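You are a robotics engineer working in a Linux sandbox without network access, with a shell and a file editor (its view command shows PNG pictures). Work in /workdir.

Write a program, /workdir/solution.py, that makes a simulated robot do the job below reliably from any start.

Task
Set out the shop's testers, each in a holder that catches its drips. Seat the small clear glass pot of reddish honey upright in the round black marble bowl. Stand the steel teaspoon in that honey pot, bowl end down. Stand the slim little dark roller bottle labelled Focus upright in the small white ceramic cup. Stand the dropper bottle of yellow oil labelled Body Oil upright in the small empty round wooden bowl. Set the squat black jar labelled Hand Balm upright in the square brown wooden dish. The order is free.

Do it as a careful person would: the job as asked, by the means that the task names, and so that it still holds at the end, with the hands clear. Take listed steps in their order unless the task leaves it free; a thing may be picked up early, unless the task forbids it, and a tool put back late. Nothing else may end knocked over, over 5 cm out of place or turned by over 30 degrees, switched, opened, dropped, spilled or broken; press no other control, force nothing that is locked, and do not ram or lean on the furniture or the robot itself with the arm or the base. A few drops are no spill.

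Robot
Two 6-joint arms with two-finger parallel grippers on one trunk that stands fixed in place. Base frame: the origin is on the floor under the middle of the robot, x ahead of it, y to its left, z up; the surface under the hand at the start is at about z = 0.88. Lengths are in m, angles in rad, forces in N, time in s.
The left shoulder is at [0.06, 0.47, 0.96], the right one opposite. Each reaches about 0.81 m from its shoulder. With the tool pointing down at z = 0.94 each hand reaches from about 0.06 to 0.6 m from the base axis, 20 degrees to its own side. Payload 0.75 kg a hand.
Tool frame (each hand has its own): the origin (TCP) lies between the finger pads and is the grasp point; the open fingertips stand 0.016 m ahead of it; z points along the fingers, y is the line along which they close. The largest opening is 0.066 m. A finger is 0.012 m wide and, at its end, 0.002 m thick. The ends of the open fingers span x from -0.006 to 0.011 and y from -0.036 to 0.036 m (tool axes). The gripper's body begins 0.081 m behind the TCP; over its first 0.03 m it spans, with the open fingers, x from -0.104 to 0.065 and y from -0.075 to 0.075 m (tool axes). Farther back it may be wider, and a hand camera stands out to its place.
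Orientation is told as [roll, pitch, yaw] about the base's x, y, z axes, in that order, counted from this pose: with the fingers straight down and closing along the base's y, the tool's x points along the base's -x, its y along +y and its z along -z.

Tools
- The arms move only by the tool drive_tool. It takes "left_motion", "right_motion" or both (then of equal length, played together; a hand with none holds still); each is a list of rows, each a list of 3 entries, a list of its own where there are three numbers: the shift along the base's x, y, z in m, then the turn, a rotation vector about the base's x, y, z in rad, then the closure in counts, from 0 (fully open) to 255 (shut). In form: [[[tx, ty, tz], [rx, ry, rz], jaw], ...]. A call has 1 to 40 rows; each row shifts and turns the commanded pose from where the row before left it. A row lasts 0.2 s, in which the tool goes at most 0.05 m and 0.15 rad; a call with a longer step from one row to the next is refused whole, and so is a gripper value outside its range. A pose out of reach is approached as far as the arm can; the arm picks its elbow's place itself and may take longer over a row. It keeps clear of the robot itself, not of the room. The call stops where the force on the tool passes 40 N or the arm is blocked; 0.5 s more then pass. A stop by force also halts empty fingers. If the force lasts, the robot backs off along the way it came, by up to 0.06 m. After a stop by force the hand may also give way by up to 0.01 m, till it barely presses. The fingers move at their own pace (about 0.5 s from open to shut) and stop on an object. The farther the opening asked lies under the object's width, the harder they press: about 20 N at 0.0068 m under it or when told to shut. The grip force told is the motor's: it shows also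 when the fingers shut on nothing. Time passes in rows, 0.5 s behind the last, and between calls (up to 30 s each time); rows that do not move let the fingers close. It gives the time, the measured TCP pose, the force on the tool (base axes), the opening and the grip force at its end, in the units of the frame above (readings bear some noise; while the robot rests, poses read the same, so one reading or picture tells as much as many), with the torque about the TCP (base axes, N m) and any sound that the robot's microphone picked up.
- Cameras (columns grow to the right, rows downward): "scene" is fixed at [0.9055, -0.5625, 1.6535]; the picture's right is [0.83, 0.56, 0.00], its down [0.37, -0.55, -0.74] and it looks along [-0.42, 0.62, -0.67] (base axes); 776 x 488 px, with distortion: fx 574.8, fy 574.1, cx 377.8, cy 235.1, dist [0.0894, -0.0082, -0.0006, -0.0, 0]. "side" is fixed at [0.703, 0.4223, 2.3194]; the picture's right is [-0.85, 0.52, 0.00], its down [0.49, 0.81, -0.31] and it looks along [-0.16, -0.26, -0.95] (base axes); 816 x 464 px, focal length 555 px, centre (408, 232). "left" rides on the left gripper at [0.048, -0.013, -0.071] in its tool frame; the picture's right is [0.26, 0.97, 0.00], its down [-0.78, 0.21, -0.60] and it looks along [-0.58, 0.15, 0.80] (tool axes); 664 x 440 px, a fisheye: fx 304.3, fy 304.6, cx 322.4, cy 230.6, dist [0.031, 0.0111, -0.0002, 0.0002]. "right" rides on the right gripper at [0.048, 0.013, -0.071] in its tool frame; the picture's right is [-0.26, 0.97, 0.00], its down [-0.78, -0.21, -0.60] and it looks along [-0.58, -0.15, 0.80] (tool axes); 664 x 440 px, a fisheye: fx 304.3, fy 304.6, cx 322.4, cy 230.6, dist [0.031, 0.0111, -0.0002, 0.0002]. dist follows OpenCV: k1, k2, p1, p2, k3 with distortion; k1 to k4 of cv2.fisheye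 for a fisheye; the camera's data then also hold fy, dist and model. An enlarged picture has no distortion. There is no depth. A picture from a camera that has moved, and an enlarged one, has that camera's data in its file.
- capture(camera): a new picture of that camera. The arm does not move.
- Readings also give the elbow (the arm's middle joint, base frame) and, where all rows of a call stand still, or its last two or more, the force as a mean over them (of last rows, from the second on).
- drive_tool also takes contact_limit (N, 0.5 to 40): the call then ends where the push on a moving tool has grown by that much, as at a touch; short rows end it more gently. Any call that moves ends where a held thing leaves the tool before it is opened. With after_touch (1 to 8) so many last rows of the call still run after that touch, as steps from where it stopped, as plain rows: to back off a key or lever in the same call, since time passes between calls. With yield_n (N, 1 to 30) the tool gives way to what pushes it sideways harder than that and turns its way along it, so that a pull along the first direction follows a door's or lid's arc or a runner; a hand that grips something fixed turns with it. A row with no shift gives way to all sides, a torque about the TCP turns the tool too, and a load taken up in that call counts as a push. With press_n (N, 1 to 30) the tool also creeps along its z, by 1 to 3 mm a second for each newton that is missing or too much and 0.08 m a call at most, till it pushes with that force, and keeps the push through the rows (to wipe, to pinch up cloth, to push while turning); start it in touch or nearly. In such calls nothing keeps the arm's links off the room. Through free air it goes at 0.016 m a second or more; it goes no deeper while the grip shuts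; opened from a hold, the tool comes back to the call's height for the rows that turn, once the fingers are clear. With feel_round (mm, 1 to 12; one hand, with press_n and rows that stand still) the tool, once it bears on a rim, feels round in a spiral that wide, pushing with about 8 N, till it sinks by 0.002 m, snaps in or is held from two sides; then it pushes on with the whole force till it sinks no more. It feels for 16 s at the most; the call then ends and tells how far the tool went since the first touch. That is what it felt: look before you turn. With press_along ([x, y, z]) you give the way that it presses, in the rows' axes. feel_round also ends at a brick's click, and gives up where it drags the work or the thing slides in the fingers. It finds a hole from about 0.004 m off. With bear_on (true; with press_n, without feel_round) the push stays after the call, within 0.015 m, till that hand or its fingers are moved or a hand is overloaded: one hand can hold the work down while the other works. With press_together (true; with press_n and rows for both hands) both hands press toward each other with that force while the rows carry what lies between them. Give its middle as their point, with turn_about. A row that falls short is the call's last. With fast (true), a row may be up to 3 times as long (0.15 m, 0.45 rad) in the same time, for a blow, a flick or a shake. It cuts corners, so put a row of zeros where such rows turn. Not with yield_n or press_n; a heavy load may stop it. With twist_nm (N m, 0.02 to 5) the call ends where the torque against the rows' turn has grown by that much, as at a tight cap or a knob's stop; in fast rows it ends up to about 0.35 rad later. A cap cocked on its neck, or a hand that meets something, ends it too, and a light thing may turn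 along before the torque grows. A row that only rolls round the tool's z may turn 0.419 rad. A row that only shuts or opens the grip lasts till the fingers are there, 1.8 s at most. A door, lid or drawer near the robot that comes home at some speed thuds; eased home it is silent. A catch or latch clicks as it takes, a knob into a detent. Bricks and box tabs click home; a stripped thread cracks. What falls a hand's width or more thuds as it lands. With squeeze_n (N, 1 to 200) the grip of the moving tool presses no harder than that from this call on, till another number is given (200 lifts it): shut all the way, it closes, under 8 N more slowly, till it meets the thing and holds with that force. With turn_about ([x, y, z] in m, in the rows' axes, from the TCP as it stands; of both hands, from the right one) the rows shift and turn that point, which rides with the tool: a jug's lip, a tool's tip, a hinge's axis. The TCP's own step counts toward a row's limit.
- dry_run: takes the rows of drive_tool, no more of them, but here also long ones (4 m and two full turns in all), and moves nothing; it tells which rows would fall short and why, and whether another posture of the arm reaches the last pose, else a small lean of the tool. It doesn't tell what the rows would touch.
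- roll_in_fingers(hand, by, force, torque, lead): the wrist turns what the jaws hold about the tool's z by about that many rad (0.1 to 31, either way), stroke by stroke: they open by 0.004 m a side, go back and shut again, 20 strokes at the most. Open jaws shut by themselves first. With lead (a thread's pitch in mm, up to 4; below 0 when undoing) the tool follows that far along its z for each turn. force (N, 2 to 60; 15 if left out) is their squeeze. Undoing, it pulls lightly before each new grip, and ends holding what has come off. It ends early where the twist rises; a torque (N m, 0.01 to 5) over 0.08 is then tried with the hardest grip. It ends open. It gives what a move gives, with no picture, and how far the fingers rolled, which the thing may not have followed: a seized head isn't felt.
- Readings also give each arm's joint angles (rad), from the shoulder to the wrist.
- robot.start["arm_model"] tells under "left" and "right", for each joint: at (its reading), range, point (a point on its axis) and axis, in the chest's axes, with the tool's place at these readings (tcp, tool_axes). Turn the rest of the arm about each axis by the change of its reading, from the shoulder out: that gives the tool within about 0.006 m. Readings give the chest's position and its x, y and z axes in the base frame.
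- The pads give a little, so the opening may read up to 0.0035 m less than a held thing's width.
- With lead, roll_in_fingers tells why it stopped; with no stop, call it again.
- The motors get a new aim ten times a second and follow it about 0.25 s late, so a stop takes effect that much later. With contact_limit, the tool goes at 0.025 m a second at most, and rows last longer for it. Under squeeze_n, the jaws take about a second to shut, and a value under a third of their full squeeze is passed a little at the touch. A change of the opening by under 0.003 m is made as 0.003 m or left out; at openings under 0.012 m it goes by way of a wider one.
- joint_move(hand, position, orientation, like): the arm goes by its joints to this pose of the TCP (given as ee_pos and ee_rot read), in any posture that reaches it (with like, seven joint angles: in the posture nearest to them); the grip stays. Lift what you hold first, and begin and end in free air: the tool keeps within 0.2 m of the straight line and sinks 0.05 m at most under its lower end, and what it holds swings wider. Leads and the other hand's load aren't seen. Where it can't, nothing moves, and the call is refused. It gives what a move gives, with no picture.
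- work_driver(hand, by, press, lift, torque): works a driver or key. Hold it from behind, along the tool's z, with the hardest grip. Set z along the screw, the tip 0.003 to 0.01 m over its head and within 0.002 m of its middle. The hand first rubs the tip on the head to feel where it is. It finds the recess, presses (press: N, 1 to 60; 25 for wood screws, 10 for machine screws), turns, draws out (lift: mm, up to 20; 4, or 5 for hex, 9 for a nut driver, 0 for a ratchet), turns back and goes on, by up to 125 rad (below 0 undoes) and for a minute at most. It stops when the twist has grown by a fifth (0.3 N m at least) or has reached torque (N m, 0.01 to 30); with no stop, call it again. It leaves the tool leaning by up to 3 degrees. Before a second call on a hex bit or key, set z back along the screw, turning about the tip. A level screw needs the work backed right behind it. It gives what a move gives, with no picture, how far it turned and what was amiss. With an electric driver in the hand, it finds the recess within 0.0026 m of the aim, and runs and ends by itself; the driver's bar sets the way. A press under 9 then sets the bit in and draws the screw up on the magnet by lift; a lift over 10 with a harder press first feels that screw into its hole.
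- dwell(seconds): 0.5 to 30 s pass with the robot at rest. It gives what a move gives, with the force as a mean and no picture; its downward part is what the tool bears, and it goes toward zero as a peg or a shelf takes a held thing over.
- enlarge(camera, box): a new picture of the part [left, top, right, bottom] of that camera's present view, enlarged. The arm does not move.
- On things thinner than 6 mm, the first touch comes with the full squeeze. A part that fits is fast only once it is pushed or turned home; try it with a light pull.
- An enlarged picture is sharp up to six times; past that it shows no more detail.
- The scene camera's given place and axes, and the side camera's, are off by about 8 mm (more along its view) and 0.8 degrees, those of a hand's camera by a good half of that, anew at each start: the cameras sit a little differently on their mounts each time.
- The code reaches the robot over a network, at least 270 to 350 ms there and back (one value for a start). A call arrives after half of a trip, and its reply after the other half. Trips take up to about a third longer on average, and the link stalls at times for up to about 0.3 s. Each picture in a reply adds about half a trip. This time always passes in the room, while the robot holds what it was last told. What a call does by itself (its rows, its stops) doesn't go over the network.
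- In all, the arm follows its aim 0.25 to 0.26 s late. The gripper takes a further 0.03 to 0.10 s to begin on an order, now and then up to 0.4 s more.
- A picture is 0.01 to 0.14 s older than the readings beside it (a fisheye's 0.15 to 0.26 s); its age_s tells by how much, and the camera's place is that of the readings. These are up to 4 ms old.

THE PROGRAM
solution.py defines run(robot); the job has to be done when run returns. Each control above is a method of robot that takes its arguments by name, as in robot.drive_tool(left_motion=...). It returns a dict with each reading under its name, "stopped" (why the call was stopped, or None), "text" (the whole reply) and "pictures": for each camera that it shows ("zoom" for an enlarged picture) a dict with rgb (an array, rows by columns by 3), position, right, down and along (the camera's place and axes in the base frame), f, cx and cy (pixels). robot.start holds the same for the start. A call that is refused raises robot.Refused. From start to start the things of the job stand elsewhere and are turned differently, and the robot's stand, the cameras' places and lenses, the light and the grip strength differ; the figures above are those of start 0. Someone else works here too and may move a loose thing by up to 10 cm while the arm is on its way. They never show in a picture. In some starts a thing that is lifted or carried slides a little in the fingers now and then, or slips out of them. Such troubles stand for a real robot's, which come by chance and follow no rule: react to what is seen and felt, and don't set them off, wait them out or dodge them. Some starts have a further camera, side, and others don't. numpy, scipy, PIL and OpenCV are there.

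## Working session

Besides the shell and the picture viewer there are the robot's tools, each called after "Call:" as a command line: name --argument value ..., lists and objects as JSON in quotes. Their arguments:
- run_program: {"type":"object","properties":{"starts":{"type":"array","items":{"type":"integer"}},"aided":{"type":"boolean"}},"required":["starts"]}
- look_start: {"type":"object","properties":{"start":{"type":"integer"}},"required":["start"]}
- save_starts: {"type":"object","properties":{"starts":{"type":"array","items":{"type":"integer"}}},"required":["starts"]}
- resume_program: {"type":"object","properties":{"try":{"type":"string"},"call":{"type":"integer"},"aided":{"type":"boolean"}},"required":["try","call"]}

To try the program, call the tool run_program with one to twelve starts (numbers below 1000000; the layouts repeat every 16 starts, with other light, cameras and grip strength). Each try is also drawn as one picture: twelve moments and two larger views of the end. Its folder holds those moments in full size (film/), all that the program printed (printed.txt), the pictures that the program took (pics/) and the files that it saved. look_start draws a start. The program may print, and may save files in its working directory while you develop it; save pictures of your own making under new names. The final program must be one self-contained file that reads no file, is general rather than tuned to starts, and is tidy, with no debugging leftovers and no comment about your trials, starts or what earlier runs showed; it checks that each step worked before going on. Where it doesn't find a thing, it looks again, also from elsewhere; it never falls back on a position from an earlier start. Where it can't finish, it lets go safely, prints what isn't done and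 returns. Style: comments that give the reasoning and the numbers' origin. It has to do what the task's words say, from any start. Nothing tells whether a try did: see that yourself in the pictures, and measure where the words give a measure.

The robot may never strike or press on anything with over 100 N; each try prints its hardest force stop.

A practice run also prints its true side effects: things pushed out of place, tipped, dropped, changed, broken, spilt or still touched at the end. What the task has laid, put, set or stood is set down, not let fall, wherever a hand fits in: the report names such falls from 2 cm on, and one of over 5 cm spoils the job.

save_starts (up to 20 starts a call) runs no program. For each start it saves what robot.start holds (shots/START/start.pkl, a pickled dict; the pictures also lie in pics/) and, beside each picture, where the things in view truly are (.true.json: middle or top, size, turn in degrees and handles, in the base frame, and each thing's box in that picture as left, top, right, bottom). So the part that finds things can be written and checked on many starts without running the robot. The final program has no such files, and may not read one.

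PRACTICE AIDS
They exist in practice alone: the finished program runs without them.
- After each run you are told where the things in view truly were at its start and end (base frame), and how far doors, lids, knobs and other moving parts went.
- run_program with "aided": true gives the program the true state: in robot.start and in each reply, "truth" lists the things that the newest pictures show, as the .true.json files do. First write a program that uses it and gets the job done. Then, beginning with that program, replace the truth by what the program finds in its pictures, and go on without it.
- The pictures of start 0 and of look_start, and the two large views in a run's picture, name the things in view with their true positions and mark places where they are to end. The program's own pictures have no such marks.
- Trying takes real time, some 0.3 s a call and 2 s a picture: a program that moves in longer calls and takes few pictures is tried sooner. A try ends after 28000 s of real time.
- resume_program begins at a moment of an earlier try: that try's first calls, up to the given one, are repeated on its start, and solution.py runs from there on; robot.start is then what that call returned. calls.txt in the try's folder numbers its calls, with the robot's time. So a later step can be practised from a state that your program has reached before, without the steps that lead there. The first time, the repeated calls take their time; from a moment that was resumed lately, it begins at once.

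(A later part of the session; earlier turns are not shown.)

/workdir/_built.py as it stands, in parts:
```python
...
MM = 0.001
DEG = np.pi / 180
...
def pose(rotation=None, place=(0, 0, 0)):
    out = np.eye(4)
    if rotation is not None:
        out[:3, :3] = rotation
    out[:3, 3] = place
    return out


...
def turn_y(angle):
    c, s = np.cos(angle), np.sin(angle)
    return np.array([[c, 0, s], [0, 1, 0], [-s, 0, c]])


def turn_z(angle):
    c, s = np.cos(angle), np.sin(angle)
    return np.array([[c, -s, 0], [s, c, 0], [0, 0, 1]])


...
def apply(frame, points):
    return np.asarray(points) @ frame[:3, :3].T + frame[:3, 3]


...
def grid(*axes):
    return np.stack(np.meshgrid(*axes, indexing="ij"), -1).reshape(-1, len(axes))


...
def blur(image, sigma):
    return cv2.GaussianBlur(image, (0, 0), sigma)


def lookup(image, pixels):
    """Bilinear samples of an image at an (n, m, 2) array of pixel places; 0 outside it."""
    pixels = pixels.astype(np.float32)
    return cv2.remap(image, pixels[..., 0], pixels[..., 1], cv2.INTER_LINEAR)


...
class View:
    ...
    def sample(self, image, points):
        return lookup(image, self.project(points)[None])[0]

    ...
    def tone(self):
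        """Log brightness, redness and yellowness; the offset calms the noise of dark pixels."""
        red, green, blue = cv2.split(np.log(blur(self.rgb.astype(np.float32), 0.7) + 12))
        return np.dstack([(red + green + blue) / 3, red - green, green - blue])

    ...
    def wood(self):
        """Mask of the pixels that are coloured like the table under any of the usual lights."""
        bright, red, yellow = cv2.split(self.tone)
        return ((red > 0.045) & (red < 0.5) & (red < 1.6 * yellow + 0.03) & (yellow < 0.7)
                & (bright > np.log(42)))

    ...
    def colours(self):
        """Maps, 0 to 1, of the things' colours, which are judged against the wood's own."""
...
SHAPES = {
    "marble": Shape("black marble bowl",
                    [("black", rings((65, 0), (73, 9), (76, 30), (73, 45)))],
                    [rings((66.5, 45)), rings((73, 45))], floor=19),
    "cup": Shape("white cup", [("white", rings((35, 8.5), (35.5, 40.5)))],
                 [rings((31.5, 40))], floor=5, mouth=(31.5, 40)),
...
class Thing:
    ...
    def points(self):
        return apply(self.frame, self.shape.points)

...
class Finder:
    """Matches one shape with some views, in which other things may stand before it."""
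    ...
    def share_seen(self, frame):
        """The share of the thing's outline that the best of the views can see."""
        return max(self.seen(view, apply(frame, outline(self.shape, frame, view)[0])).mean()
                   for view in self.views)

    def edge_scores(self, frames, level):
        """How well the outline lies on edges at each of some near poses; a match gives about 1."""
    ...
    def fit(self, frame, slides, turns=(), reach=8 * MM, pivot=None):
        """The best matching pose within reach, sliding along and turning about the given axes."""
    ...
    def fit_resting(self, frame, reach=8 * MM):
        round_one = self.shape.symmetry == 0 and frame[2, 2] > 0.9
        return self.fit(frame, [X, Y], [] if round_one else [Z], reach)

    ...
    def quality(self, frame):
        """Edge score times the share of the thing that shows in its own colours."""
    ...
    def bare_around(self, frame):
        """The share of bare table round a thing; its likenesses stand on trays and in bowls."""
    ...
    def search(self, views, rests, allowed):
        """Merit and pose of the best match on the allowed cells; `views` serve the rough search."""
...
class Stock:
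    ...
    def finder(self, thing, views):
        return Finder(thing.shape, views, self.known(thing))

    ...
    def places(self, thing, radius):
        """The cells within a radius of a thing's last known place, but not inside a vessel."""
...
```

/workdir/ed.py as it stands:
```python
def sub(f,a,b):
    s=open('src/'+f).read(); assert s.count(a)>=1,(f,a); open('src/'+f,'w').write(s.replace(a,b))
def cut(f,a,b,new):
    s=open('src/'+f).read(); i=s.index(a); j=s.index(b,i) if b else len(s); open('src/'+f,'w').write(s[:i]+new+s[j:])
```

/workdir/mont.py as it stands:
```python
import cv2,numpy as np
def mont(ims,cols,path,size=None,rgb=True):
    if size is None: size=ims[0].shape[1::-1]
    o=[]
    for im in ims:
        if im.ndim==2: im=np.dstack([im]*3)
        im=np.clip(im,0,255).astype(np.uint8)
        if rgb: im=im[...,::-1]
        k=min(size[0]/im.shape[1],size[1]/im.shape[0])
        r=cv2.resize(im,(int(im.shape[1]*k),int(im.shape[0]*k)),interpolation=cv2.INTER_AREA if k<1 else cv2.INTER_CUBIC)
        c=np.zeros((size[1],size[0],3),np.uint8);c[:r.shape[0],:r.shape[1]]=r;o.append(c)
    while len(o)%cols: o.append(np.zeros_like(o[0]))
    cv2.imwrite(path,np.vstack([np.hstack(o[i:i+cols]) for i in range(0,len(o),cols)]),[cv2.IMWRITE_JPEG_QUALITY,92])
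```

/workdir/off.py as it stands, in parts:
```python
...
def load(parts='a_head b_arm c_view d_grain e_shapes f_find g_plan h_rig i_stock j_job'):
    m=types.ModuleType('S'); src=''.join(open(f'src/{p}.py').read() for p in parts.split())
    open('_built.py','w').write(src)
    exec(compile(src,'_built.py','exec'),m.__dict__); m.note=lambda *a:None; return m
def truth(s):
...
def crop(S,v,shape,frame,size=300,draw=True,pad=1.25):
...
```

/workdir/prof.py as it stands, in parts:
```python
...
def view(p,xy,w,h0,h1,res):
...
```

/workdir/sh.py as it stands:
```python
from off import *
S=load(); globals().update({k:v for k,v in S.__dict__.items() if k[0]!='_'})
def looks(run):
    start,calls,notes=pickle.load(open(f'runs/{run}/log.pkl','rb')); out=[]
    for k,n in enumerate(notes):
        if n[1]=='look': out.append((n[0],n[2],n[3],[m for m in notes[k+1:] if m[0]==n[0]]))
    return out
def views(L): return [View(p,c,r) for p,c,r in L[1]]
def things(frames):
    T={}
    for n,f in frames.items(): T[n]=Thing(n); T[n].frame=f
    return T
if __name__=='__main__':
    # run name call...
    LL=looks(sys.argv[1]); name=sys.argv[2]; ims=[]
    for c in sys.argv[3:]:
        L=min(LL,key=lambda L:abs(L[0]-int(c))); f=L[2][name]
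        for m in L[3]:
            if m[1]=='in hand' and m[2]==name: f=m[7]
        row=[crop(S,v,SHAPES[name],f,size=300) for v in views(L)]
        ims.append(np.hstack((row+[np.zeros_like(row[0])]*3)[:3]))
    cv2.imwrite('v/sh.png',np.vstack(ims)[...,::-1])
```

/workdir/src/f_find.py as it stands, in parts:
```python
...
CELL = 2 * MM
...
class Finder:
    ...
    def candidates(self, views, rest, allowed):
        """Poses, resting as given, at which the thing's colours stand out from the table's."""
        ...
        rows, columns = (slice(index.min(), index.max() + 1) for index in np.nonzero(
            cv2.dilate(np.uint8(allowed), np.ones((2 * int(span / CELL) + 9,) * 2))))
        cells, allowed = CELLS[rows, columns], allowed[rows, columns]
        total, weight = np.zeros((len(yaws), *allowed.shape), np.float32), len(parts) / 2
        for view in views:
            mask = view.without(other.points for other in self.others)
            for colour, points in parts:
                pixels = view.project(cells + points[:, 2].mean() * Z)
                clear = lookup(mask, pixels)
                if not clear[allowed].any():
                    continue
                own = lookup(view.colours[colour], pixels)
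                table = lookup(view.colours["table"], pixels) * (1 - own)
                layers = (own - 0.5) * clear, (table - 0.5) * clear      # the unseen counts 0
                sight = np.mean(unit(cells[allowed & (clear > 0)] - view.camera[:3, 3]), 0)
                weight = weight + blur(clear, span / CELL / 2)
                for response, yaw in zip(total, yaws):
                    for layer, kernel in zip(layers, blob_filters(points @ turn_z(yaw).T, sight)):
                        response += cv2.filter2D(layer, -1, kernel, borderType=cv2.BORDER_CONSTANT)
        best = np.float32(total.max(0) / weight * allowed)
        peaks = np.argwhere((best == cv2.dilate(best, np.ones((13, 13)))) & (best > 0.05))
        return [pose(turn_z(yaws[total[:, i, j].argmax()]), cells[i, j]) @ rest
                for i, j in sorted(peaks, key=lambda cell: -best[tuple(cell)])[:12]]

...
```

View /workdir/v/sh.png

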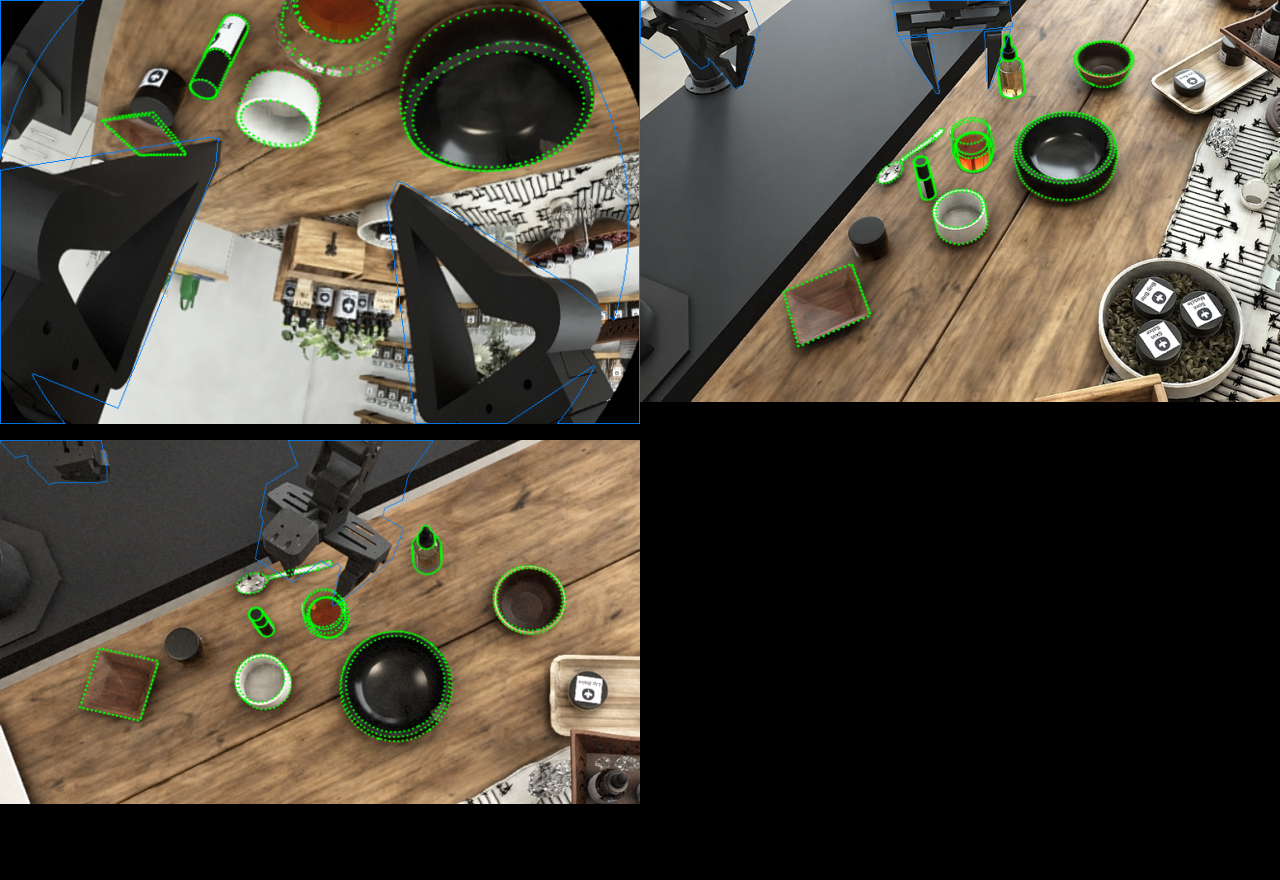

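```bash
cd /workdir && cat > t22.py <<'E'
from sh import *
np.set_printoptions(precision=3,suppress=True,linewidth=200)
start,calls,notes=pickle.load(open('runs/008_start14/log.pkl','rb'))
for n in notes:
    if n[1]=='search' and n[0]==36 and 'jar' in n[2]: print(n[3])
LL=[L for L in looks('008_start14') if L[0]==36]
L=[L for L in LL if 'pot' in L[2] and 'jar' not in L[2]][0]
V=views(L); T=things(L[2]); print(len(V),list(T))
F=Finder(SHAPES['jar'],V,list(T.values()))
for p in ([.31,-.2305,.88],[.359,-.036,.88]):
    f=pose(place=p); print(p,F.edge_scores(f[None],1),F.quality(f),F.bare_around(f))
    for v in V:
        G=Finder(SHAPES['jar'],[v],F.others); print('   ',round(G.share_seen(f),2),round(G.edge_scores(f[None],1)[0],2),round(G.quality(f),2),round(G.bare_around(f),2))
E
python t22.py; cat off.py | head -40
```

```text
[(0.42, array([ 0.359, -0.036])), (0.09, array([ 0.395, -0.145])), (0.05, array([0.447, 0.003])), (0.09, array([0.506, 0.056])), (0.04, array([ 0.407, -0.166])), (0.11, array([0.446, 0.236])), (0.41, array([ 0.359, -0.036])), (0.04, array([ 0.473, -0.041])), (0.16, array([0.482, 0.245])), (0.1, array([0.492, 0.058])), (0.05, array([ 0.417, -0.158])), (0.03, array([ 0.54 , -0.012]))]
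16 ['marble', 'cup', 'wooden', 'dish', 'pot']
[0.31, -0.2305, 0.88] [1.08] 1.0515298257846972 0.849438037920144
    1.0 1.21 1.21 0.91
    1.0 1.19 1.19 0.92
    0.0 0.0 0.0 0.0
    1.0 0.91 0.91 0.9
    1.0 0.95 0.95 0.96
    0.0 0.0 0.0 0.0
    0.0 0.0 0.0 0.0
    0.0 0.0 0.0 0.0
    1.0 0.96 0.89 0.78
    0.0 0.0 0.0 0.0
    1.0 0.63 0.55 0.56
    0.84 0.99 0.96 0.86
    1.0 0.88 0.85 0.83
    0.0 0.0 0.0 0.0
    1.0 1.07 1.07 0.81
    0.27 0.98 0.98 1.0
[0.359, -0.036, 0.88] [0.897] 0.46778866695568294 0.8129147051398997
    0.38 0.76 0.12 0.82
    0.38 0.77 0.17 0.92
    0.37 0.69 0.57 1.0
    0.68 0.89 0.55 0.83
    0.68 0.84 0.41 0.83
    0.68 0.83 0.67 0.87
    0.0 0.0 0.0 0.0
    0.62 0.78 0.63 0.99
    0.31 0.69 0.02 0.98
    0.0 0.0 0.0 0.0
    0.34 0.29 0.0 0.82
    0.0 0.0 0.0 0.0
    0.86 0.71 0.16 0.8
    0.0 0.0 0.0 1.0
    0.0 0.0 0.0 0.0
    0.38 0.85 0.03 0.27
import pickle,glob,json,sys,time,types
import numpy as np, cv2
from mont import mont
def load(parts='a_head b_arm c_view d_grain e_shapes f_find g_plan h_rig i_stock j_job'):
    m=types.ModuleType('S'); src=''.join(open(f'src/{p}.py').read() for p in parts.split())
    open('_built.py','w').write(src)
    exec(compile(src,'_built.py','exec'),m.__dict__); m.note=lambda *a:None; return m
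def truth(s):
    T={}
    for f in glob.glob(f'shots/{s%16}/pics/*.true.json'):
        for t in json.load(open(f))['things']:
            T.setdefault(t['name'],{}).update({k:v for k,v in t.items() if k not in('size','yaw') or 'centre' in t or k not in T[t['name']]})
    def xy(*n):
        for k in n:
            if k in T: return np.array((T[k].get('top') or T[k].get('centre'))[:2]),np.radians(T[k]['yaw'])
    return dict(pot=xy('honey pot','glass honey pot'),marble=xy('black marble bowl'),roller=xy('roller bottle'),cup=xy('cup','white ceramic cup'),dropper=xy('dropper bottle'),wooden=xy('small bowl','small wooden bowl'),jar=xy('hand balm jar'),dish=xy('square wooden dish'),spoon=xy('teaspoon'))
def calibrated(S,s):
    """views of run 004 with calibrated cameras"""
    import os
    start,calls,notes=pickle.load(open(f'runs/004_start{s}/log.pkl','rb'))
    arms={k:S.Arm(k,start) for k in S.SIDES}
    sc,cal=pickle.load(open(f'runs/004_start{s}/cal.pkl','rb'))
    for a,c in zip(arms.values(),cal): a.offsets,a.mount,a.trim=c
    f=f'runs/004_start{s}/cams.pkl'
    N=[n for n in notes if n[1] in('tile','wide','shot')]
    if not os.path.exists(f):
        M=S.TableMap([S.View(n[3],sc) for n in notes if n[1]=='tile' and n[2]=='scene']);C=[]
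        for n in N:
            if n[2]=='scene': v=S.View(n[3],sc)
            elif n[2]=='side':
                v=S.View(n[3],S.given_pose(n[3])); M.locate(v,0.8*S.DEG,8*S.MM)
            else:
                a=arms[n[2]]; v=S.View(n[3],a.trim@a.modelled(S.given_pose(n[3])@S.inverse(a.given_mount))@a.mount); M.locate(v,0.2*S.DEG,1.5*S.MM)
            C.append(v.camera)
        pickle.dump(C,open(f,'wb'))
    out=[]
    for n,c in zip(N,pickle.load(open(f,'rb'))):
        a=arms.get(n[2]); v=S.View(n[3],c,[S.apply(c@S.inverse(a.mount),p) for p in S.hand_parts(0.066)[:2]] if a else []); v.tag=n[1]; v.name=n[2]; v.arm=a; out.append(v)
    return out,arms
def crop(S,v,shape,frame,size=300,draw=True,pad=1.25):
```

```bash
cd /workdir && python lg.py 008_start16 find,searched,trouble,plan,gripped,'in hand','held scores' 36 1300 | cut -c1-170; python lg.py 008_start16 follow 36 140 | grep -E 'spoon|pot'
```

```text
36 find marble [0.94] False [484.   47.2 880. ]
36 find cup [1.19] False [507.5 -90.8 880. ]
36 find wooden [0.74] False [467.3 217.5 880. ]
36 find dish [0.68] False [ 448.3 -266.   880. ]
36 find pot [0.55] False [295.5  78.  880. ]
36 find jar [1.06] False [ 308.8 -183.1  880. ]
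36 find dropper [0.8] False [342.  176.5 880. ]
36 find roller [1.13] False [329.7 -73.2 880. ]
36 find spoon [1.14] False [370.5 -21.2 880. ]
36 plan pot 5.0 left (array([295.5,  78. , 918. ]), array([-29.,  30.]))
70 gripped pot 0.0579
75 held scores [0.62, 0.64, 0.66, 0.66, 0.66]
75 in hand pot 57.9 q0.62 [-0.  0.  0.] 0.0
78 trouble the left hand was stopped: stopped in row 5 (left hand): the held thing left the tool; the commanded pose is now the measured one
89 searched spoon 0.70 [424.  -71.7 880. ]
91 find pot [0.16, 0.5] False [383.2  65.2 880. ]
91 plan jar 3.4 right (array([ 308.8, -183.1,  899. ]), array([49.1, 25. ]))
119 searched spoon 0.48 [428.5 -41.  880. ]
119 trouble something has been moved
129 searched spoon 0.70 [424.  -71.7 880. ]
129 plan roller 4.3 right (array([329.7, -73.5, 915. ]), array([55.8, 30. ]))
163 gripped roller 0.0178
168 held scores [0.58, 0.72, 0.73, 0.73, 0.73]
168 in hand roller 17.8 q0.72 [-1.3  0.   0.5] -0.0
175 held scores [0.51, 0.6, 0.61, 0.61, 0.61]
175 in hand roller 17.8 q0.60 [-1.5 -0.  -1.7] -0.0
181 held scores [0.61, 0.65, 0.65, 0.65, 0.65]
181 in hand roller 17.8 q0.61 [-0.  0.  0.] 0.0
187 held scores [0.51, 0.54, 0.55, 0.61, 0.55]
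187 in hand roller 17.6 q0.51 [0. 0. 0.] 0.0
202 find roller [0.94] True [507.  -89.9 885. ]
202 plan dropper 3.7 left (array([342. , 176.5, 920. ]), array([-46.2,  30. ]))
238 gripped dropper 0.0403
243 held scores [0.72, 0.75, 0.79, 0.8, 0.79]
243 in hand dropper 40.3 q0.72 [0. 0. 0.] 0.0
250 held scores [0.8, 0.82, 0.84, 0.84, 0.84]
250 in hand dropper 40.3 q0.80 [-0.  0.  0.] 0.0
256 held scores [0.88, 0.92, 0.93, 0.93, 0.94]
256 in hand dropper 40.3 q0.88 [0. 0. 0.] -0.0
261 held scores [0.91, 0.97, 0.99, 0.98, 0.99]
261 in hand dropper 40.3 q0.97 [ 0.1  0.  -1.2] 0.0
278 searched spoon 0.60 [ 395.9 -151.2  880. ]
278 find dropper [0.98] True [467.1 216.4 887. ]
278 plan pot 5.3 left (array([383.5,  65.2, 918. ]), array([-11.4,  30. ]))
286 searched spoon 0.40 [426.3 -54.7 880. ]
286 trouble something has been moved
296 searched spoon 0.71 [424.  -71.7 880. ]
296 plan jar 3.4 right (array([ 308.9, -183. ,  899. ]), array([49.1, 25. ]))
326 searched spoon 0.49 [428.3 -41.4 880. ]
326 trouble something has been moved
336 searched spoon 0.71 [424.  -71.7 880. ]
336 plan pot 5.3 left (array([383.4,  65.2, 918. ]), array([-11.4,  30. ]))
366 gripped pot 0.0601
371 held scores [0.56, 0.57, 0.58, 0.58, 0.58]
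371 in hand pot 60.1 q0.56 [ 0.  0. -0.] 0.0
378 held scores [0.53, 0.6, 0.61, 0.61, 0.59]
378 in hand pot 60.1 q0.60 [-0.8 -0.  -1.5] 0.0
384 held scores [0.65, 0.66, 0.67, 0.67, 0.67]
384 in hand pot 60.1 q0.65 [-0.  0. -0.] 0.0
389 held scores [0.59, 0.6, 0.61, 0.62, 0.62]
389 in hand pot 60.1 q0.59 [-0. -0. -0.] -0.0
401 find pot [0.68, 0.29] True [483.4  46.4 899. ]
401 plan jar 3.4 right (array([ 308.9, -183.2,  899. ]), array([49.1, 25. ]))
439 searched spoon 0.55 [428.  -43.7 880. ]
439 trouble something has been moved
449 searched spoon 0.72 [424.  -71.5 880. ]
449 plan jar 3.4 right (array([ 309. , -183.1,  899. ]), array([49.1, 25. ]))
475 searched spoon 0.51 [428.8 -42.3 880. ]
475 trouble something has been moved
485 searched spoon 0.71 [424.  -71.5 880. ]
485 plan jar 3.4 right (array([ 309. , -183.1,  899. ]), array([49.1, 25. ]))
518 searched spoon 0.55 [428. -44. 880.]
518 trouble something has been moved
528 searched spoon 0.70 [424.  -71.4 880. ]
528 plan spoon 12.5 right (array([425.1, -53.4, 886.5]), array([86.6,  5. ]))
563 gripped spoon 0.0059
568 held scores [0.2, 0.39, 0.41, 0.5, 0.5]
568 in hand spoon 5.9 q0.39 [-9.5 -0.  20.3] -5.9
568 trouble the teaspoon has slid in the fingers
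572 held scores [0.54, 0.54, 0.54, 0.54, 0.54]
572 in hand spoon 5.9 q0.41 [-0.  0.  0.] 0.0
579 held scores [0.41, 0.55, 0.57, 0.59, 0.57]
579 in hand spoon 5.9 q0.43 [-1.1  0.  -3.6] 0.0
608 find spoon [0.72, 0.29] False [411.2 -82.  880. ]
608 plan spoon 9.9 right (array([410.3, -64. , 886.5]), array([92.8,  5. ]))
645 gripped spoon 0.0062
650 held scores [0.15, 0.37, 0.57, 0.58, 0.6]
650 in hand spoon 6.2 q0.45 [-9.5  0.  13.3] -10.2
657 held scores [-0.07, 0.09, 0.14, 0.1, 0.15]
657 in hand spoon 6.2 q0.07 [-15.1   0.2  -6. ] 0.0
663 held scores [0.03, 0.08, 0.09, 0.09, 0.09]
663 in hand spoon 6.2 q0.07 [ 0.4  0.  -2.8] 0.0
669 in hand spoon 6.2 q0.06 [0. 0. 0.] 0.0
675 in hand spoon 6.2 q0.07 [0. 0. 0.] 0.0
680 in hand spoon 6.4 q-0.10 [0. 0. 0.] 0.0
698 find spoon [0.23, 0.28] False False
710 find spoon [0.32, 0.31] False False
732 find spoon [0.2, 0.23] False False
732 trouble the teaspoon is not to be seen
740 find spoon [0.29, 0.32] False False
762 find spoon [0.22, 0.23] False False
762 trouble the teaspoon is not to be seen
770 find spoon [0.29, 0.34] False False
792 find spoon [0.21, 0.24] False False
792 trouble the teaspoon is not to be seen
800 find spoon [0.33, 0.31] False False
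822 find spoon [0.22, 0.24] False False
44 follow pot* 1.00 0.55 [-0.8  1.1  0. ]
44 follow spoon 1.00 1.09 [ 0.3 -1.1  0. ]
50 follow pot* 1.00 0.56 [ 1.1 -0.8  0. ]
50 follow spoon 1.00 1.12 [ 0.3 -0.3  0. ]
56 follow pot* 1.00 0.58 [0. 0. 0.]
56 follow spoon 1.00 1.07 [0. 0. 0.]
63 follow pot* 1.00 0.59 [-0.8  0.   0. ]
63 follow spoon 1.00 1.12 [ 0.  -0.5  0. ]
68 follow pot* 1.00 0.51 [0.5 0.  0. ]
68 follow spoon 1.00 1.12 [ 0.  -1.1  0. ]
75 follow spoon 1.00 1.13 [ 0.  -1.2  0. ]
89 follow pot 0.98 
89 follow spoon* 1.00 0.01 [-1.5  0.2  0. ]
99 follow pot 0.96 0.52 [0. 0. 0.]
99 follow spoon 1.00 0.45 [-1.3  0.4  0. ]
104 follow pot 0.96 0.50 [0. 0. 0.]
104 follow spoon 1.00 0.44 [0.3 3.1 0. ]
109 follow pot 0.96 0.50 [0. 0. 0.]
109 follow spoon 1.00 0.40 [-2.4  1.6  0. ]
114 follow pot 0.96 0.50 [0. 0. 0.]
114 follow spoon 1.00 0.37 [-0.7  2.7  0. ]
119 follow pot 0.96 0.51 [ 0.3 -0.3  0. ]
119 follow spoon 1.00 0.31 [-2.6  4.1  0. ]
129 follow pot* 0.96 0.58 [0.3 0.  0. ]
129 follow spoon* 0.96 0.48 [ 0.  -1.4  0. ]
137 follow pot 0.95 0.59 [ 0.  -0.3  0. ]
137 follow spoon 1.00 0.47 [-0.7  4.9  0. ]
```

```bash
cd /workdir && cat > t23.py <<'E'
from sh import *
LL=looks('008_start16'); ims=[]
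for c in (99,296,563):
    L=min(LL,key=lambda L:abs(L[0]-c)); V=views(L); f=L[2]['spoon'] if c!=296 else [n for n in L[3] if n[1]=='searched'][0][4]
    row=[crop(S,v,SHAPES['spoon'],f,size=380,pad=1.3,draw=k) for v in V if Finder(SHAPES['spoon'],[v],[]).share_seen(f)>.5 for k in (0,1)]
    ims.append(np.hstack((row+[np.zeros_like(row[0])]*4)[:4]))
cv2.imwrite('v/sh.png',np.vstack(ims)[...,::-1])
E
python t23.py; python lg.py 008_start16 drive 70 90
```

```text
71 drv l 7 [295.  77. 935.] err [-1.2  0.8 -5.6] [ 0.1 -0.7] F [  1.  -1. -12.]
72 drv l 4 [295.  77. 952.] err [-0.2 -0.4  0.4] [ 0.1 -0. ] F [  0.  -4. -10.]
76 drv l 3 [295.  77. 952.] err [0.2 0.8 2.4] [-0. -0.] F [-3. 10. -5.]
77 drv l 13 [361.  67. 980.] err [-0.9 -0.2 -2.4] [-0.1 -0. ] F [-6. 12. -6.]
80 drv l 3 [ 407.   59. 1004.] err [-1.   1.3  3.5] [0.1 0.1] F [ 0.  0. -9.]
81 drv l 9 [ 307.  109. 1039.] err [ 2.  -1.5 -0.9] [0.1 0.2] F [ 10. -13.   2.]
82 drv l 8 [ 206.  158. 1075.] err [-1.  -0.4 -0.6] [-0.  -0.1] F [  6. -10.   2.]
83 drv l 9 [ 120.  200. 1100.] err [-0.4  0.8  1.3] [-0.1  0.6] F [  4. -12.   6.]
```

View /workdir/v/sh.png

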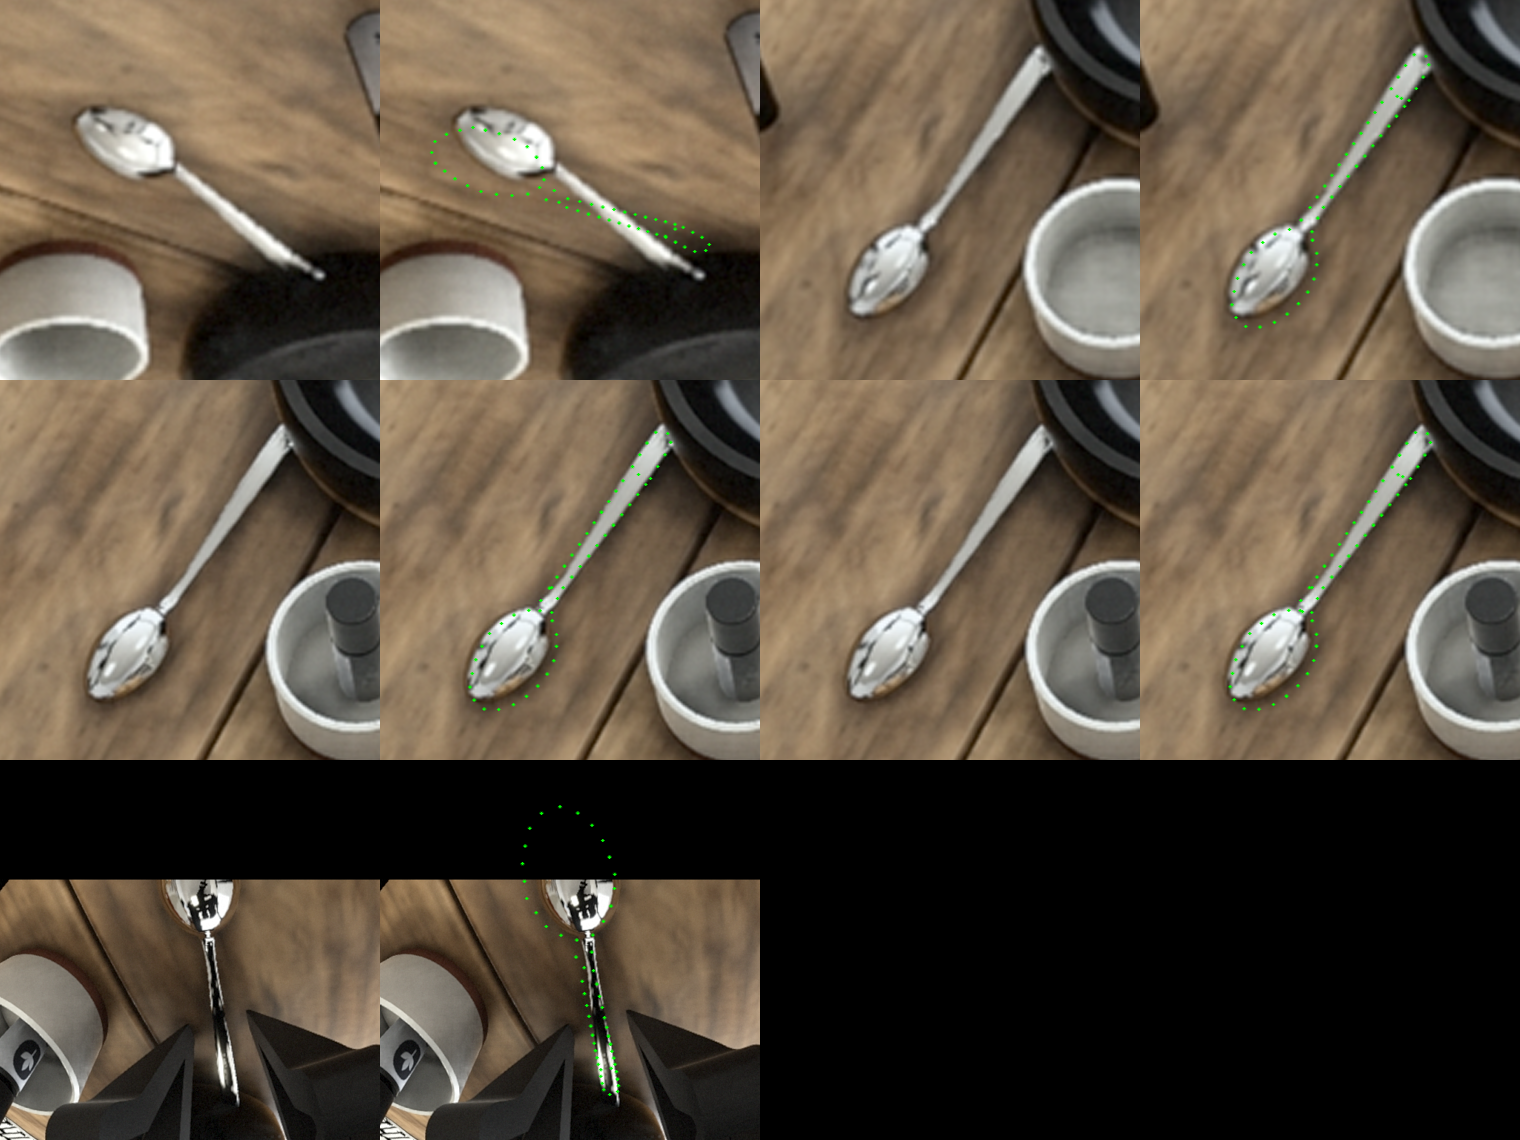

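```bash
cd /workdir && cat > t24.py <<'E'
from sh import *
np.set_printoptions(precision=1,suppress=True,linewidth=200)
LL=looks('008_start16'); V=[]
for L in LL:
    if L[0] in (99,114,119,129,137,296,326,538,543,548,553,558,563) or 536<L[0]<563: V+=views(L); T=things(L[2])
f0=[n for L in LL if L[0]==296 for n in L[3] if n[1]=='searched'][0][4]
sp=SHAPES['spoon']; F=Finder(sp,V,[t for k,t in T.items() if k!='spoon']); print(len(V))
print('upright',F.quality(F.fit_resting(f0)))
for pitch in np.arange(-8,9,2):
    R=turn_y(pitch*DEG)@np.diag([1,-1,-1]); rest=pose(R,[0,0,-(sp.points@R.T)[:,2].min()])
    g=F.fit_resting(f0@rest,8*MM); print(pitch,round(F.quality(g),2),round(F.edge_scores(g[None],1)[0],2),g[:3,3]*1e3,apply(g,[[-.069,0,.0035],[-.018,0,.0065],[.071,0,.009]])[:,2]*1e3)
g=F.fit(g,[X,Y,Z],[Z,g[:3,1]],6*MM); g=F.fit(g,[X,Y,Z],[Z,g[:3,1]],4*MM); print(F.quality(g),apply(g,[[-.069,0,.0035],[-.018,0,.0065],[.016,0,.013],[.071,0,.009]])[:,2]*1e3)
E
python t24.py; for r in 007_start8 007_start9 008_start11 008_start12 008_start14 008_start15 008_start17; do echo $r; python lg.py $r 'held scores','in hand' | grep -B1 'in hand spoon' | grep -v '^--' | cut -c1-80; done
```

```text
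39
upright 0.4950495985801543
-8 0.66 0.79 [422.5 -69.2 893.1] [880.  884.1 894. ]
-6 0.67 0.79 [422.  -68.8 891.3] [880.6 882.9 889.7]
-4 0.71 0.82 [422.  -69.2 891.9] [883.5 884.1 887.8]
-2 0.79 0.83 [423.1 -69.4 892.4] [886.5 885.3 885.9]
0 0.9 0.94 [423.2 -70.1 893. ] [889.5 886.5 884. ]
2 0.96 1.0 [423.2 -70.4 893.6] [892.5 887.7 882.1]
4 0.96 0.98 [423.1 -70.7 894.6] [896.  889.4 880.7]
6 0.88 0.9 [423.6 -68.6 897.1] [900.8 892.5 880.7]
8 0.75 0.8 [424.7 -69.2 899.5] [905.6 895.6 880.7]
0.9879484665036472 [894.  888.7 880.8 882.3]
007_start8
448 held scores [0.61, 0.74, 0.72, 0.73, 0.7]
448 in hand spoon 6.6 q0.73 [-1.  -0.  -1.3] 0.0
455 held scores [0.32, 0.4, 0.43, 0.42, 0.44]
455 in hand spoon 6.6 q0.30 [-1.9  0.   0.5] -0.0
463 in hand spoon 6.6 q0.25 [0. 0. 0.] 0.0
469 in hand spoon 6.6 q0.30 [0. 0. 0.] 0.0
473 in hand spoon 6.6 q0.21 [0. 0. 0.] 0.0
007_start9
357 held scores [0.79, 0.87, 0.87, 0.86, 0.87]
357 in hand spoon 6.2 q0.84 [ 0.7  0.  -1.2] -0.0
364 held scores [0.5, 0.55, 0.59, 0.61, 0.59]
364 in hand spoon 6.2 q0.38 [-0. -0. -0.] -0.0
372 in hand spoon 6.2 q0.27 [0. 0. 0.] 0.0
378 in hand spoon 6.2 q0.41 [0. 0. 0.] 0.0
382 in hand spoon 6.2 q0.37 [0. 0. 0.] 0.0
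008_start11
370 held scores [0.69, 0.84, 0.83, 0.84, 0.82]
370 in hand spoon 6.4 q0.80 [1.1 0.  2.9] 0.0
377 held scores [0.39, 0.49, 0.61, 0.63, 0.63]
377 in hand spoon 6.4 q0.50 [-1.2 -0.  -4.1] -2.8
386 held scores [0.45, 0.63, 0.7, 0.67, 0.66]
386 in hand spoon 6.4 q0.51 [2.7 0.  0.7] 0.0
392 in hand spoon 6.4 q0.45 [0. 0. 0.] 0.0
397 in hand spoon 6.4 q0.41 [0. 0. 0.] 0.0
403 in hand spoon 6.4 q0.44 [0. 0. 0.] 0.0
008_start12
400 held scores [0.67, 0.77, 0.78, 0.76, 0.75]
400 in hand spoon 6.6 q0.76 [ 1.3  0.  -1.4] -0.0
407 held scores [0.36, 0.51, 0.49, 0.53, 0.53]
407 in hand spoon 6.6 q0.31 [4.3 0.  2.3] -0.0
413 held scores [0.47, 0.52, 0.43, 0.45, 0.43]
413 in hand spoon 6.6 q0.32 [-0.3 -0.  -0.6] -0.0
419 in hand spoon 6.6 q0.37 [0. 0. 0.] 0.0
424 in hand spoon 6.6 q0.30 [0. 0. 0.] 0.0
008_start14
518 held scores [0.86, 1.0, 1.02, 1.0, 1.03]
518 in hand spoon 6.7 q1.00 [-0.2  0.  -1.5] 0.0
525 held scores [0.4, 0.53, 0.53, 0.53, 0.52]
525 in hand spoon 6.7 q0.47 [-0.2 -0.   1.1] 0.0
531 held scores [0.47, 0.51, 0.49, 0.48, 0.49]
531 in hand spoon 6.7 q0.42 [-0.  0. -0.] 0.0
537 in hand spoon 6.7 q0.47 [0. 0. 0.] 0.0
543 in hand spoon 6.7 q0.42 [0. 0. 0.] 0.0
548 in hand spoon 6.7 q0.44 [0. 0. 0.] 0.0
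008_start15
606 held scores [0.5, 0.6, 0.57, 0.6, 0.59]
606 in hand spoon 6.2 q0.58 [ 0.2  0.  -1.3] 0.0
613 held scores [0.12, 0.41, 0.34, 0.41, 0.26]
613 in hand spoon 6.2 q0.31 [5.6 0.  4.7] 0.0
619 held scores [0.34, 0.46, 0.47, 0.46, 0.47]
619 in hand spoon 6.2 q0.33 [-5.7  0.  -0.4] -0.0
625 in hand spoon 6.2 q0.41 [0. 0. 0.] 0.0
631 in hand spoon 6.2 q0.22 [0. 0. 0.] 0.0
008_start17
374 held scores [0.76, 0.77, 0.83, 0.81, 0.77]
374 in hand spoon 6.7 q0.72 [-0.  0. -0.] -0.0
381 held scores [0.32, 0.44, 0.53, 0.51, 0.52]
381 in hand spoon 6.7 q0.38 [4.3 0.  2.5] 2.4
387 in hand spoon 6.7 q0.25 [0. 0. 0.] 0.0
393 in hand spoon 6.7 q0.39 [0. 0. 0.] 0.0
398 in hand spoon 6.7 q0.23 [0. 0. 0.] 0.0
```

```bash
cd /workdir && python - <<'E'
from ed import *
sub('src/f_find.py','''                clear = lookup(mask, pixels)
''','''                framed, clear = lookup(view.framed, pixels), lookup(mask, pixels)
''')
sub('src/f_find.py','''                layers = (own - 0.5) * clear, (table - 0.5) * clear      # the unseen counts 0
''','''                # What is hidden counts a little against it, or every known thing would be a peak.
                layers = (own - 0.5) * clear - HID * (framed - clear), (table - 0.5) * clear
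''')
sub('src/f_find.py','''weight + blur(clear, span / CELL / 2)''','''weight + blur(framed, span / CELL / 2)''')
sub('src/f_find.py','''        peaks = np.argwhere(''','''        self.best = best, cells
        peaks = np.argwhere(''')
E
cat > t25.py <<'E'
from sh import *
import i_none if False else None
E
cat > t25.py <<'E'
from sh import *
import sys
np.set_printoptions(precision=2,suppress=True,linewidth=220)
res={}
for run in sorted(glob.glob('runs/00[78]*')):
    run=run.split('/')[1]; s=int(run.split('start')[1]); TR=truth(s); LL=looks(run)
    first=[L for L in LL if L[0]==LL[0][0]][-1]
    sets=[('tiles',views(first)[:6 if len(first[1])>13 else 3],None),('scene',views(first)[:3],None),('all',views(first),None)]
    W=[L for L in LL if 36<L[0]<66]
    sets+=[('watch',views(L),L) for L in W[::2]]
    for tag,V,L in sets:
        st=Stock()
        for n,(xy,yaw) in TR.items():
            t=st.things[n]; t.frame=pose(turn_z(yaw),[*xy,.88]); t.lost=False
        for n,f in (L or LL[len([x for x in LL if x[0]==LL[0][0]])])[2].items():
            if np.linalg.norm(f[:2,3]-TR[n][0])<.006: st.things[n].frame=f
        for n,t in st.things.items():
            F=st.finder(t,V)
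            if tag=='watch' and F.share_seen(t.frame)<.5: continue
            al=st.places(t,.13 if tag=='watch' else 9)
            for h in (0,.15,.3):
                S.HID=h; C=F.candidates(V,np.eye(4),al)
                d=[np.linalg.norm(c[:2,3]-t.frame[:2,3])<.013 for c in C]
                res.setdefault((tag,n,h),[]).append(d.index(True) if any(d) else 99)
    print(run,flush=True)
for tag in ('tiles','scene','all','watch'):
    for n in SHAPES: print(tag,n,*[f"h{h}: "+' '.join(str(r) for r in res[tag,n,h] if r) for h in (0,.15,.3)],sep=' | ')
E
time python t25.py
```

```text
007_start8
007_start9
Still running in the background as job /tmp/bash_jobs.1000/160fafeaf536 (pid 4564).Traceback (most recent call last):
  File "<stdin>", line 2, in <module>
  File "/workdir/ed.py", line 2, in sub
    s=open('src/'+f).read(); assert s.count(a)>=1,(f,a); open('src/'+f,'w').write(s.replace(a,b))
      ~~~~^^^^^^^^^^
FileNotFoundError: [Errno 2] No such file or directory: 'src/src/f_find.py'
```

```bash
cd /workdir && kill -- -$(cat /tmp/bash_jobs.1000/160fafeaf536/pid); cat ed.py; python - <<'E'
from ed import *
sub('f_find.py','''                clear = lookup(mask, pixels)
''','''                framed, clear = lookup(view.framed, pixels), lookup(mask, pixels)
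''')
sub('f_find.py','''                layers = (own - 0.5) * clear, (table - 0.5) * clear      # the unseen counts 0
''','''                # What is hidden counts a little against it, or every known thing would be a peak.
                layers = (own - 0.5) * clear - HID * (framed - clear), (table - 0.5) * clear
''')
sub('f_find.py','''weight + blur(clear, span / CELL / 2)''','''weight + blur(framed, span / CELL / 2)''')
E
cat > t26.py <<'E'
from sh import *
import cProfile
run='008_start14'; TR=truth(14); LL=looks(run)
first=[L for L in LL if L[0]==LL[0][0]][-1]; V=views(first)
st=Stock(); S.HID=.2
for n,(xy,yaw) in TR.items():
    t=st.things[n]; t.frame=pose(turn_z(yaw),[*xy,.88]); t.lost=False
for n,t in st.things.items():
    t0=time.time(); F=st.finder(t,V); C=F.candidates(V,np.eye(4),st.places(t,9)); print(n,round(time.time()-t0,1),[np.linalg.norm(c[:2,3]-t.frame[:2,3])<.013 for c in C].index(True),len(C))
E
time python t26.py
```

```text
def sub(f,a,b):
    s=open('src/'+f).read(); assert s.count(a)>=1,(f,a); open('src/'+f,'w').write(s.replace(a,b))
def cut(f,a,b,new):
    s=open('src/'+f).read(); i=s.index(a); j=s.index(b,i) if b else len(s); open('src/'+f,'w').write(s[:i]+new+s[j:])
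marble 0.6 0 1
cup 0.3 0 10
wooden 0.3 0 1
dish 1.9 0 1
pot 0.3 0 1
jar 0.3 0 3
dropper 0.6 0 1
roller 0.6 0 1
spoon 35.5 0 12
real	0m40.786s
user	0m40.950s
sys	0m0.368s
```

```bash
cd /workdir && sed -i 's/for h in (0,.15,.3)/for h in (.2,)/g' t25.py && sed -i "s/            al=st.places/            if n=='spoon' and tag in('all','tiles'): res.setdefault((tag,n,.2),[]); continue\n            al=st.places/" t25.py && time timeout 560 python t25.py
```

```text
007_start8
007_start9
008_start11
008_start12
008_start14
008_start15
008_start16
008_start17
tiles | marble | h0.2: 
tiles | cup | h0.2: 
tiles | wooden | h0.2: 
tiles | dish | h0.2: 
tiles | pot | h0.2: 
tiles | jar | h0.2: 
tiles | dropper | h0.2: 
tiles | roller | h0.2: 
tiles | spoon | h0.2: 
scene | marble | h0.2: 1 99
scene | cup | h0.2: 1
scene | wooden | h0.2: 
scene | dish | h0.2: 
scene | pot | h0.2: 
scene | jar | h0.2: 
scene | dropper | h0.2: 
scene | roller | h0.2: 
scene | spoon | h0.2: 1 99
all | marble | h0.2: 
all | cup | h0.2: 
all | wooden | h0.2: 
all | dish | h0.2: 
all | pot | h0.2: 
all | jar | h0.2: 
all | dropper | h0.2: 
all | roller | h0.2: 
all | spoon | h0.2: 
watch | marble | h0.2: 99 99 1
watch | cup | h0.2: 
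watch | wooden | h0.2: 
watch | dish | h0.2: 99 99 99
watch | pot | h0.2: 
watch | jar | h0.2: 
watch | dropper | h0.2: 
watch | roller | h0.2: 
watch | spoon | h0.2: 1 1
real	2m55.871s
user	2m56.939s
sys	0m3.247s
```

```bash
cd /workdir && python - <<'E'
s=open('t25.py').read()
s=s.replace("if n=='spoon' and tag in('all','tiles')","if (tag,n) not in(('scene','marble'),('scene','spoon'),('watch','marble'),('watch','dish'))")
s=s.replace("    print(run,flush=True)\n","")
s=s.replace("                res.setdefault((tag,n,h),[]).append(d.index(True) if any(d) else 99)\n","""                res.setdefault((tag,n,h),[]).append(d.index(True) if any(d) else 99)
                if not any(d):
                    m,f=F.search(V,[np.eye(4)],al); print(run,tag,L and L[0],n,len(V),len(C),[round(np.linalg.norm(c[:2,3]-t.frame[:2,3])*1e3) for c in C],round(m,2),f is not None and round(np.linalg.norm(f[:2,3]-t.frame[:2,3])*1e3),'q',F.quality(t.frame),[round(Finder(t.shape,[v],F.others).share_seen(t.frame),2) for v in V])
""")
s=s[:s.index("for tag in ('tiles'")]
open('t27.py','w').write(s)
E
time python t27.py
```

```text
007_start9 watch 44 marble 3 1 [15] 0.86 0 q 1.045000563595439 [np.float64(0.93), np.float64(1.0), np.float64(1.0)]
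007_start9 watch 57 marble 3 2 [15, 32] 0.83 0 q 1.0352345536675236 [np.float64(0.75), np.float64(1.0), np.float64(1.0)]
008_start11 scene None marble 3 12 [13, 354, 435, 463, 499, 482, 252, 238, 441, 238, 170, 266] 1.2 0 q 1.362881126545241 [np.float64(0.55), np.float64(1.0), np.float64(0.0)]
008_start12 watch 44 dish 3 0 [] 0 False q 0.40709325434564386 [np.float64(0.34), np.float64(1.0), np.float64(1.0)]
008_start12 watch 54 dish 3 0 [] 0 False q 0.398661231472372 [np.float64(0.26), np.float64(1.0), np.float64(1.0)]
008_start12 watch 64 dish 3 0 [] 0 False q 0.37332602633723805 [np.float64(0.19), np.float64(1.0), np.float64(1.0)]
008_start15 scene None spoon 3 12 [435, 435, 444, 448, 440, 193, 16, 608, 250, 168, 336, 149] 0.97 1 q 1.0021575887567578 [np.float64(0.82), np.float64(0.82), np.float64(0.0)]
real	1m12.260s
user	1m11.217s
sys	0m1.368s
```

```bash
cd /workdir && cat > t28.py <<'E'
from sh import *
ims=[]
for run,c in (('008_start12',44),('008_start12',36),('008_start14',44)):
    LL=looks(run); L=[L for L in LL if L[0]==c][-1]; V=views(L); T=things(L[2]); f=T['dish'].frame; row=[]
    for v in V:
        F=Finder(SHAPES['dish'],[v],[t for k,t in T.items() if k!='dish'])
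        if F.share_seen(f)<.6: continue
        p=apply(f,grid(np.linspace(-.03,.03,9),np.linspace(-.03,.03,9),[.015])); wood=np.median(v.tone[v.wood],0)
        print(run,c,v.rgb.shape,round(F.edge_scores(f[None],1)[0],2),round(F.quality(f),2),'dish',np.percentile(v.sample(v.tone,p)-wood,[20,50,80],axis=0).T.round(2).tolist(),'wood',wood.round(2))
        a=crop(S,v,SHAPES['dish'],f,size=200,draw=False,pad=1.6); rgb=v.rgb; v.rgb=np.uint8(np.dstack([v.colours['brown']]*3)*255); b=crop(S,v,SHAPES['dish'],f,size=200,pad=1.6); row+=[a,b]
    ims.append(np.hstack((row+[np.zeros_like(row[0])]*8)[:8]))
cv2.imwrite('v/sh.png',np.vstack(ims)[...,::-1])
E
python t28.py
```

```text
008_start12 44 (487, 776, 3) 0.98 0.79 dish [[-0.62, -0.48, -0.23], [0.03, 0.08, 0.13], [-0.11, -0.08, -0.05]] wood [4.62 0.23 0.28]
008_start12 44 (464, 816, 3) 0.75 0.03 dish [[-0.74, -0.52, -0.26], [0.26, 0.34, 0.37], [0.12, 0.16, 0.19]] wood [4.61 0.12 0.14]
008_start12 36 (487, 776, 3) 1.11 0.82 dish [[-0.52, -0.39, -0.13], [0.01, 0.05, 0.12], [-0.15, -0.12, -0.09]] wood [4.56 0.24 0.31]
008_start12 36 (464, 816, 3) 0.89 0.73 dish [[-0.8, -0.54, -0.3], [0.06, 0.15, 0.18], [-0.11, -0.07, -0.04]] wood [4.69 0.3  0.37]
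008_start12 36 (440, 664, 3) 0.8 0.65 dish [[-0.62, -0.52, -0.45], [0.1, 0.17, 0.21], [-0.11, -0.04, 0.0]] wood [4.69 0.23 0.31]
008_start12 36 (440, 664, 3) 0.8 0.7 dish [[-0.55, -0.45, -0.37], [0.07, 0.16, 0.2], [-0.13, -0.05, -0.0]] wood [4.52 0.25 0.33]
008_start12 36 (440, 664, 3) 0.62 0.46 dish [[-0.85, -0.72, -0.42], [-0.15, 0.15, 0.21], [-0.26, -0.04, -0.0]] wood [4.72 0.23 0.3 ]
008_start12 36 (440, 664, 3) 0.62 0.27 dish [[-1.02, -0.91, -0.48], [-0.24, -0.23, 0.02], [-0.32, -0.31, -0.14]] wood [4.63 0.26 0.34]
008_start14 44 (440, 664, 3) 0.54 0.39 dish [[-0.54, -0.39, -0.27], [0.07, 0.13, 0.18], [-0.14, -0.08, -0.04]] wood [4.58 0.25 0.36]
008_start14 44 (487, 776, 3) 1.13 0.93 dish [[-0.77, -0.54, -0.26], [0.01, 0.12, 0.18], [-0.16, -0.04, -0.01]] wood [4.8  0.21 0.28]
008_start14 44 (464, 816, 3) 0.77 0.65 dish [[-0.77, -0.61, -0.47], [0.12, 0.16, 0.19], [-0.08, -0.05, -0.02]] wood [4.67 0.27 0.34]
```

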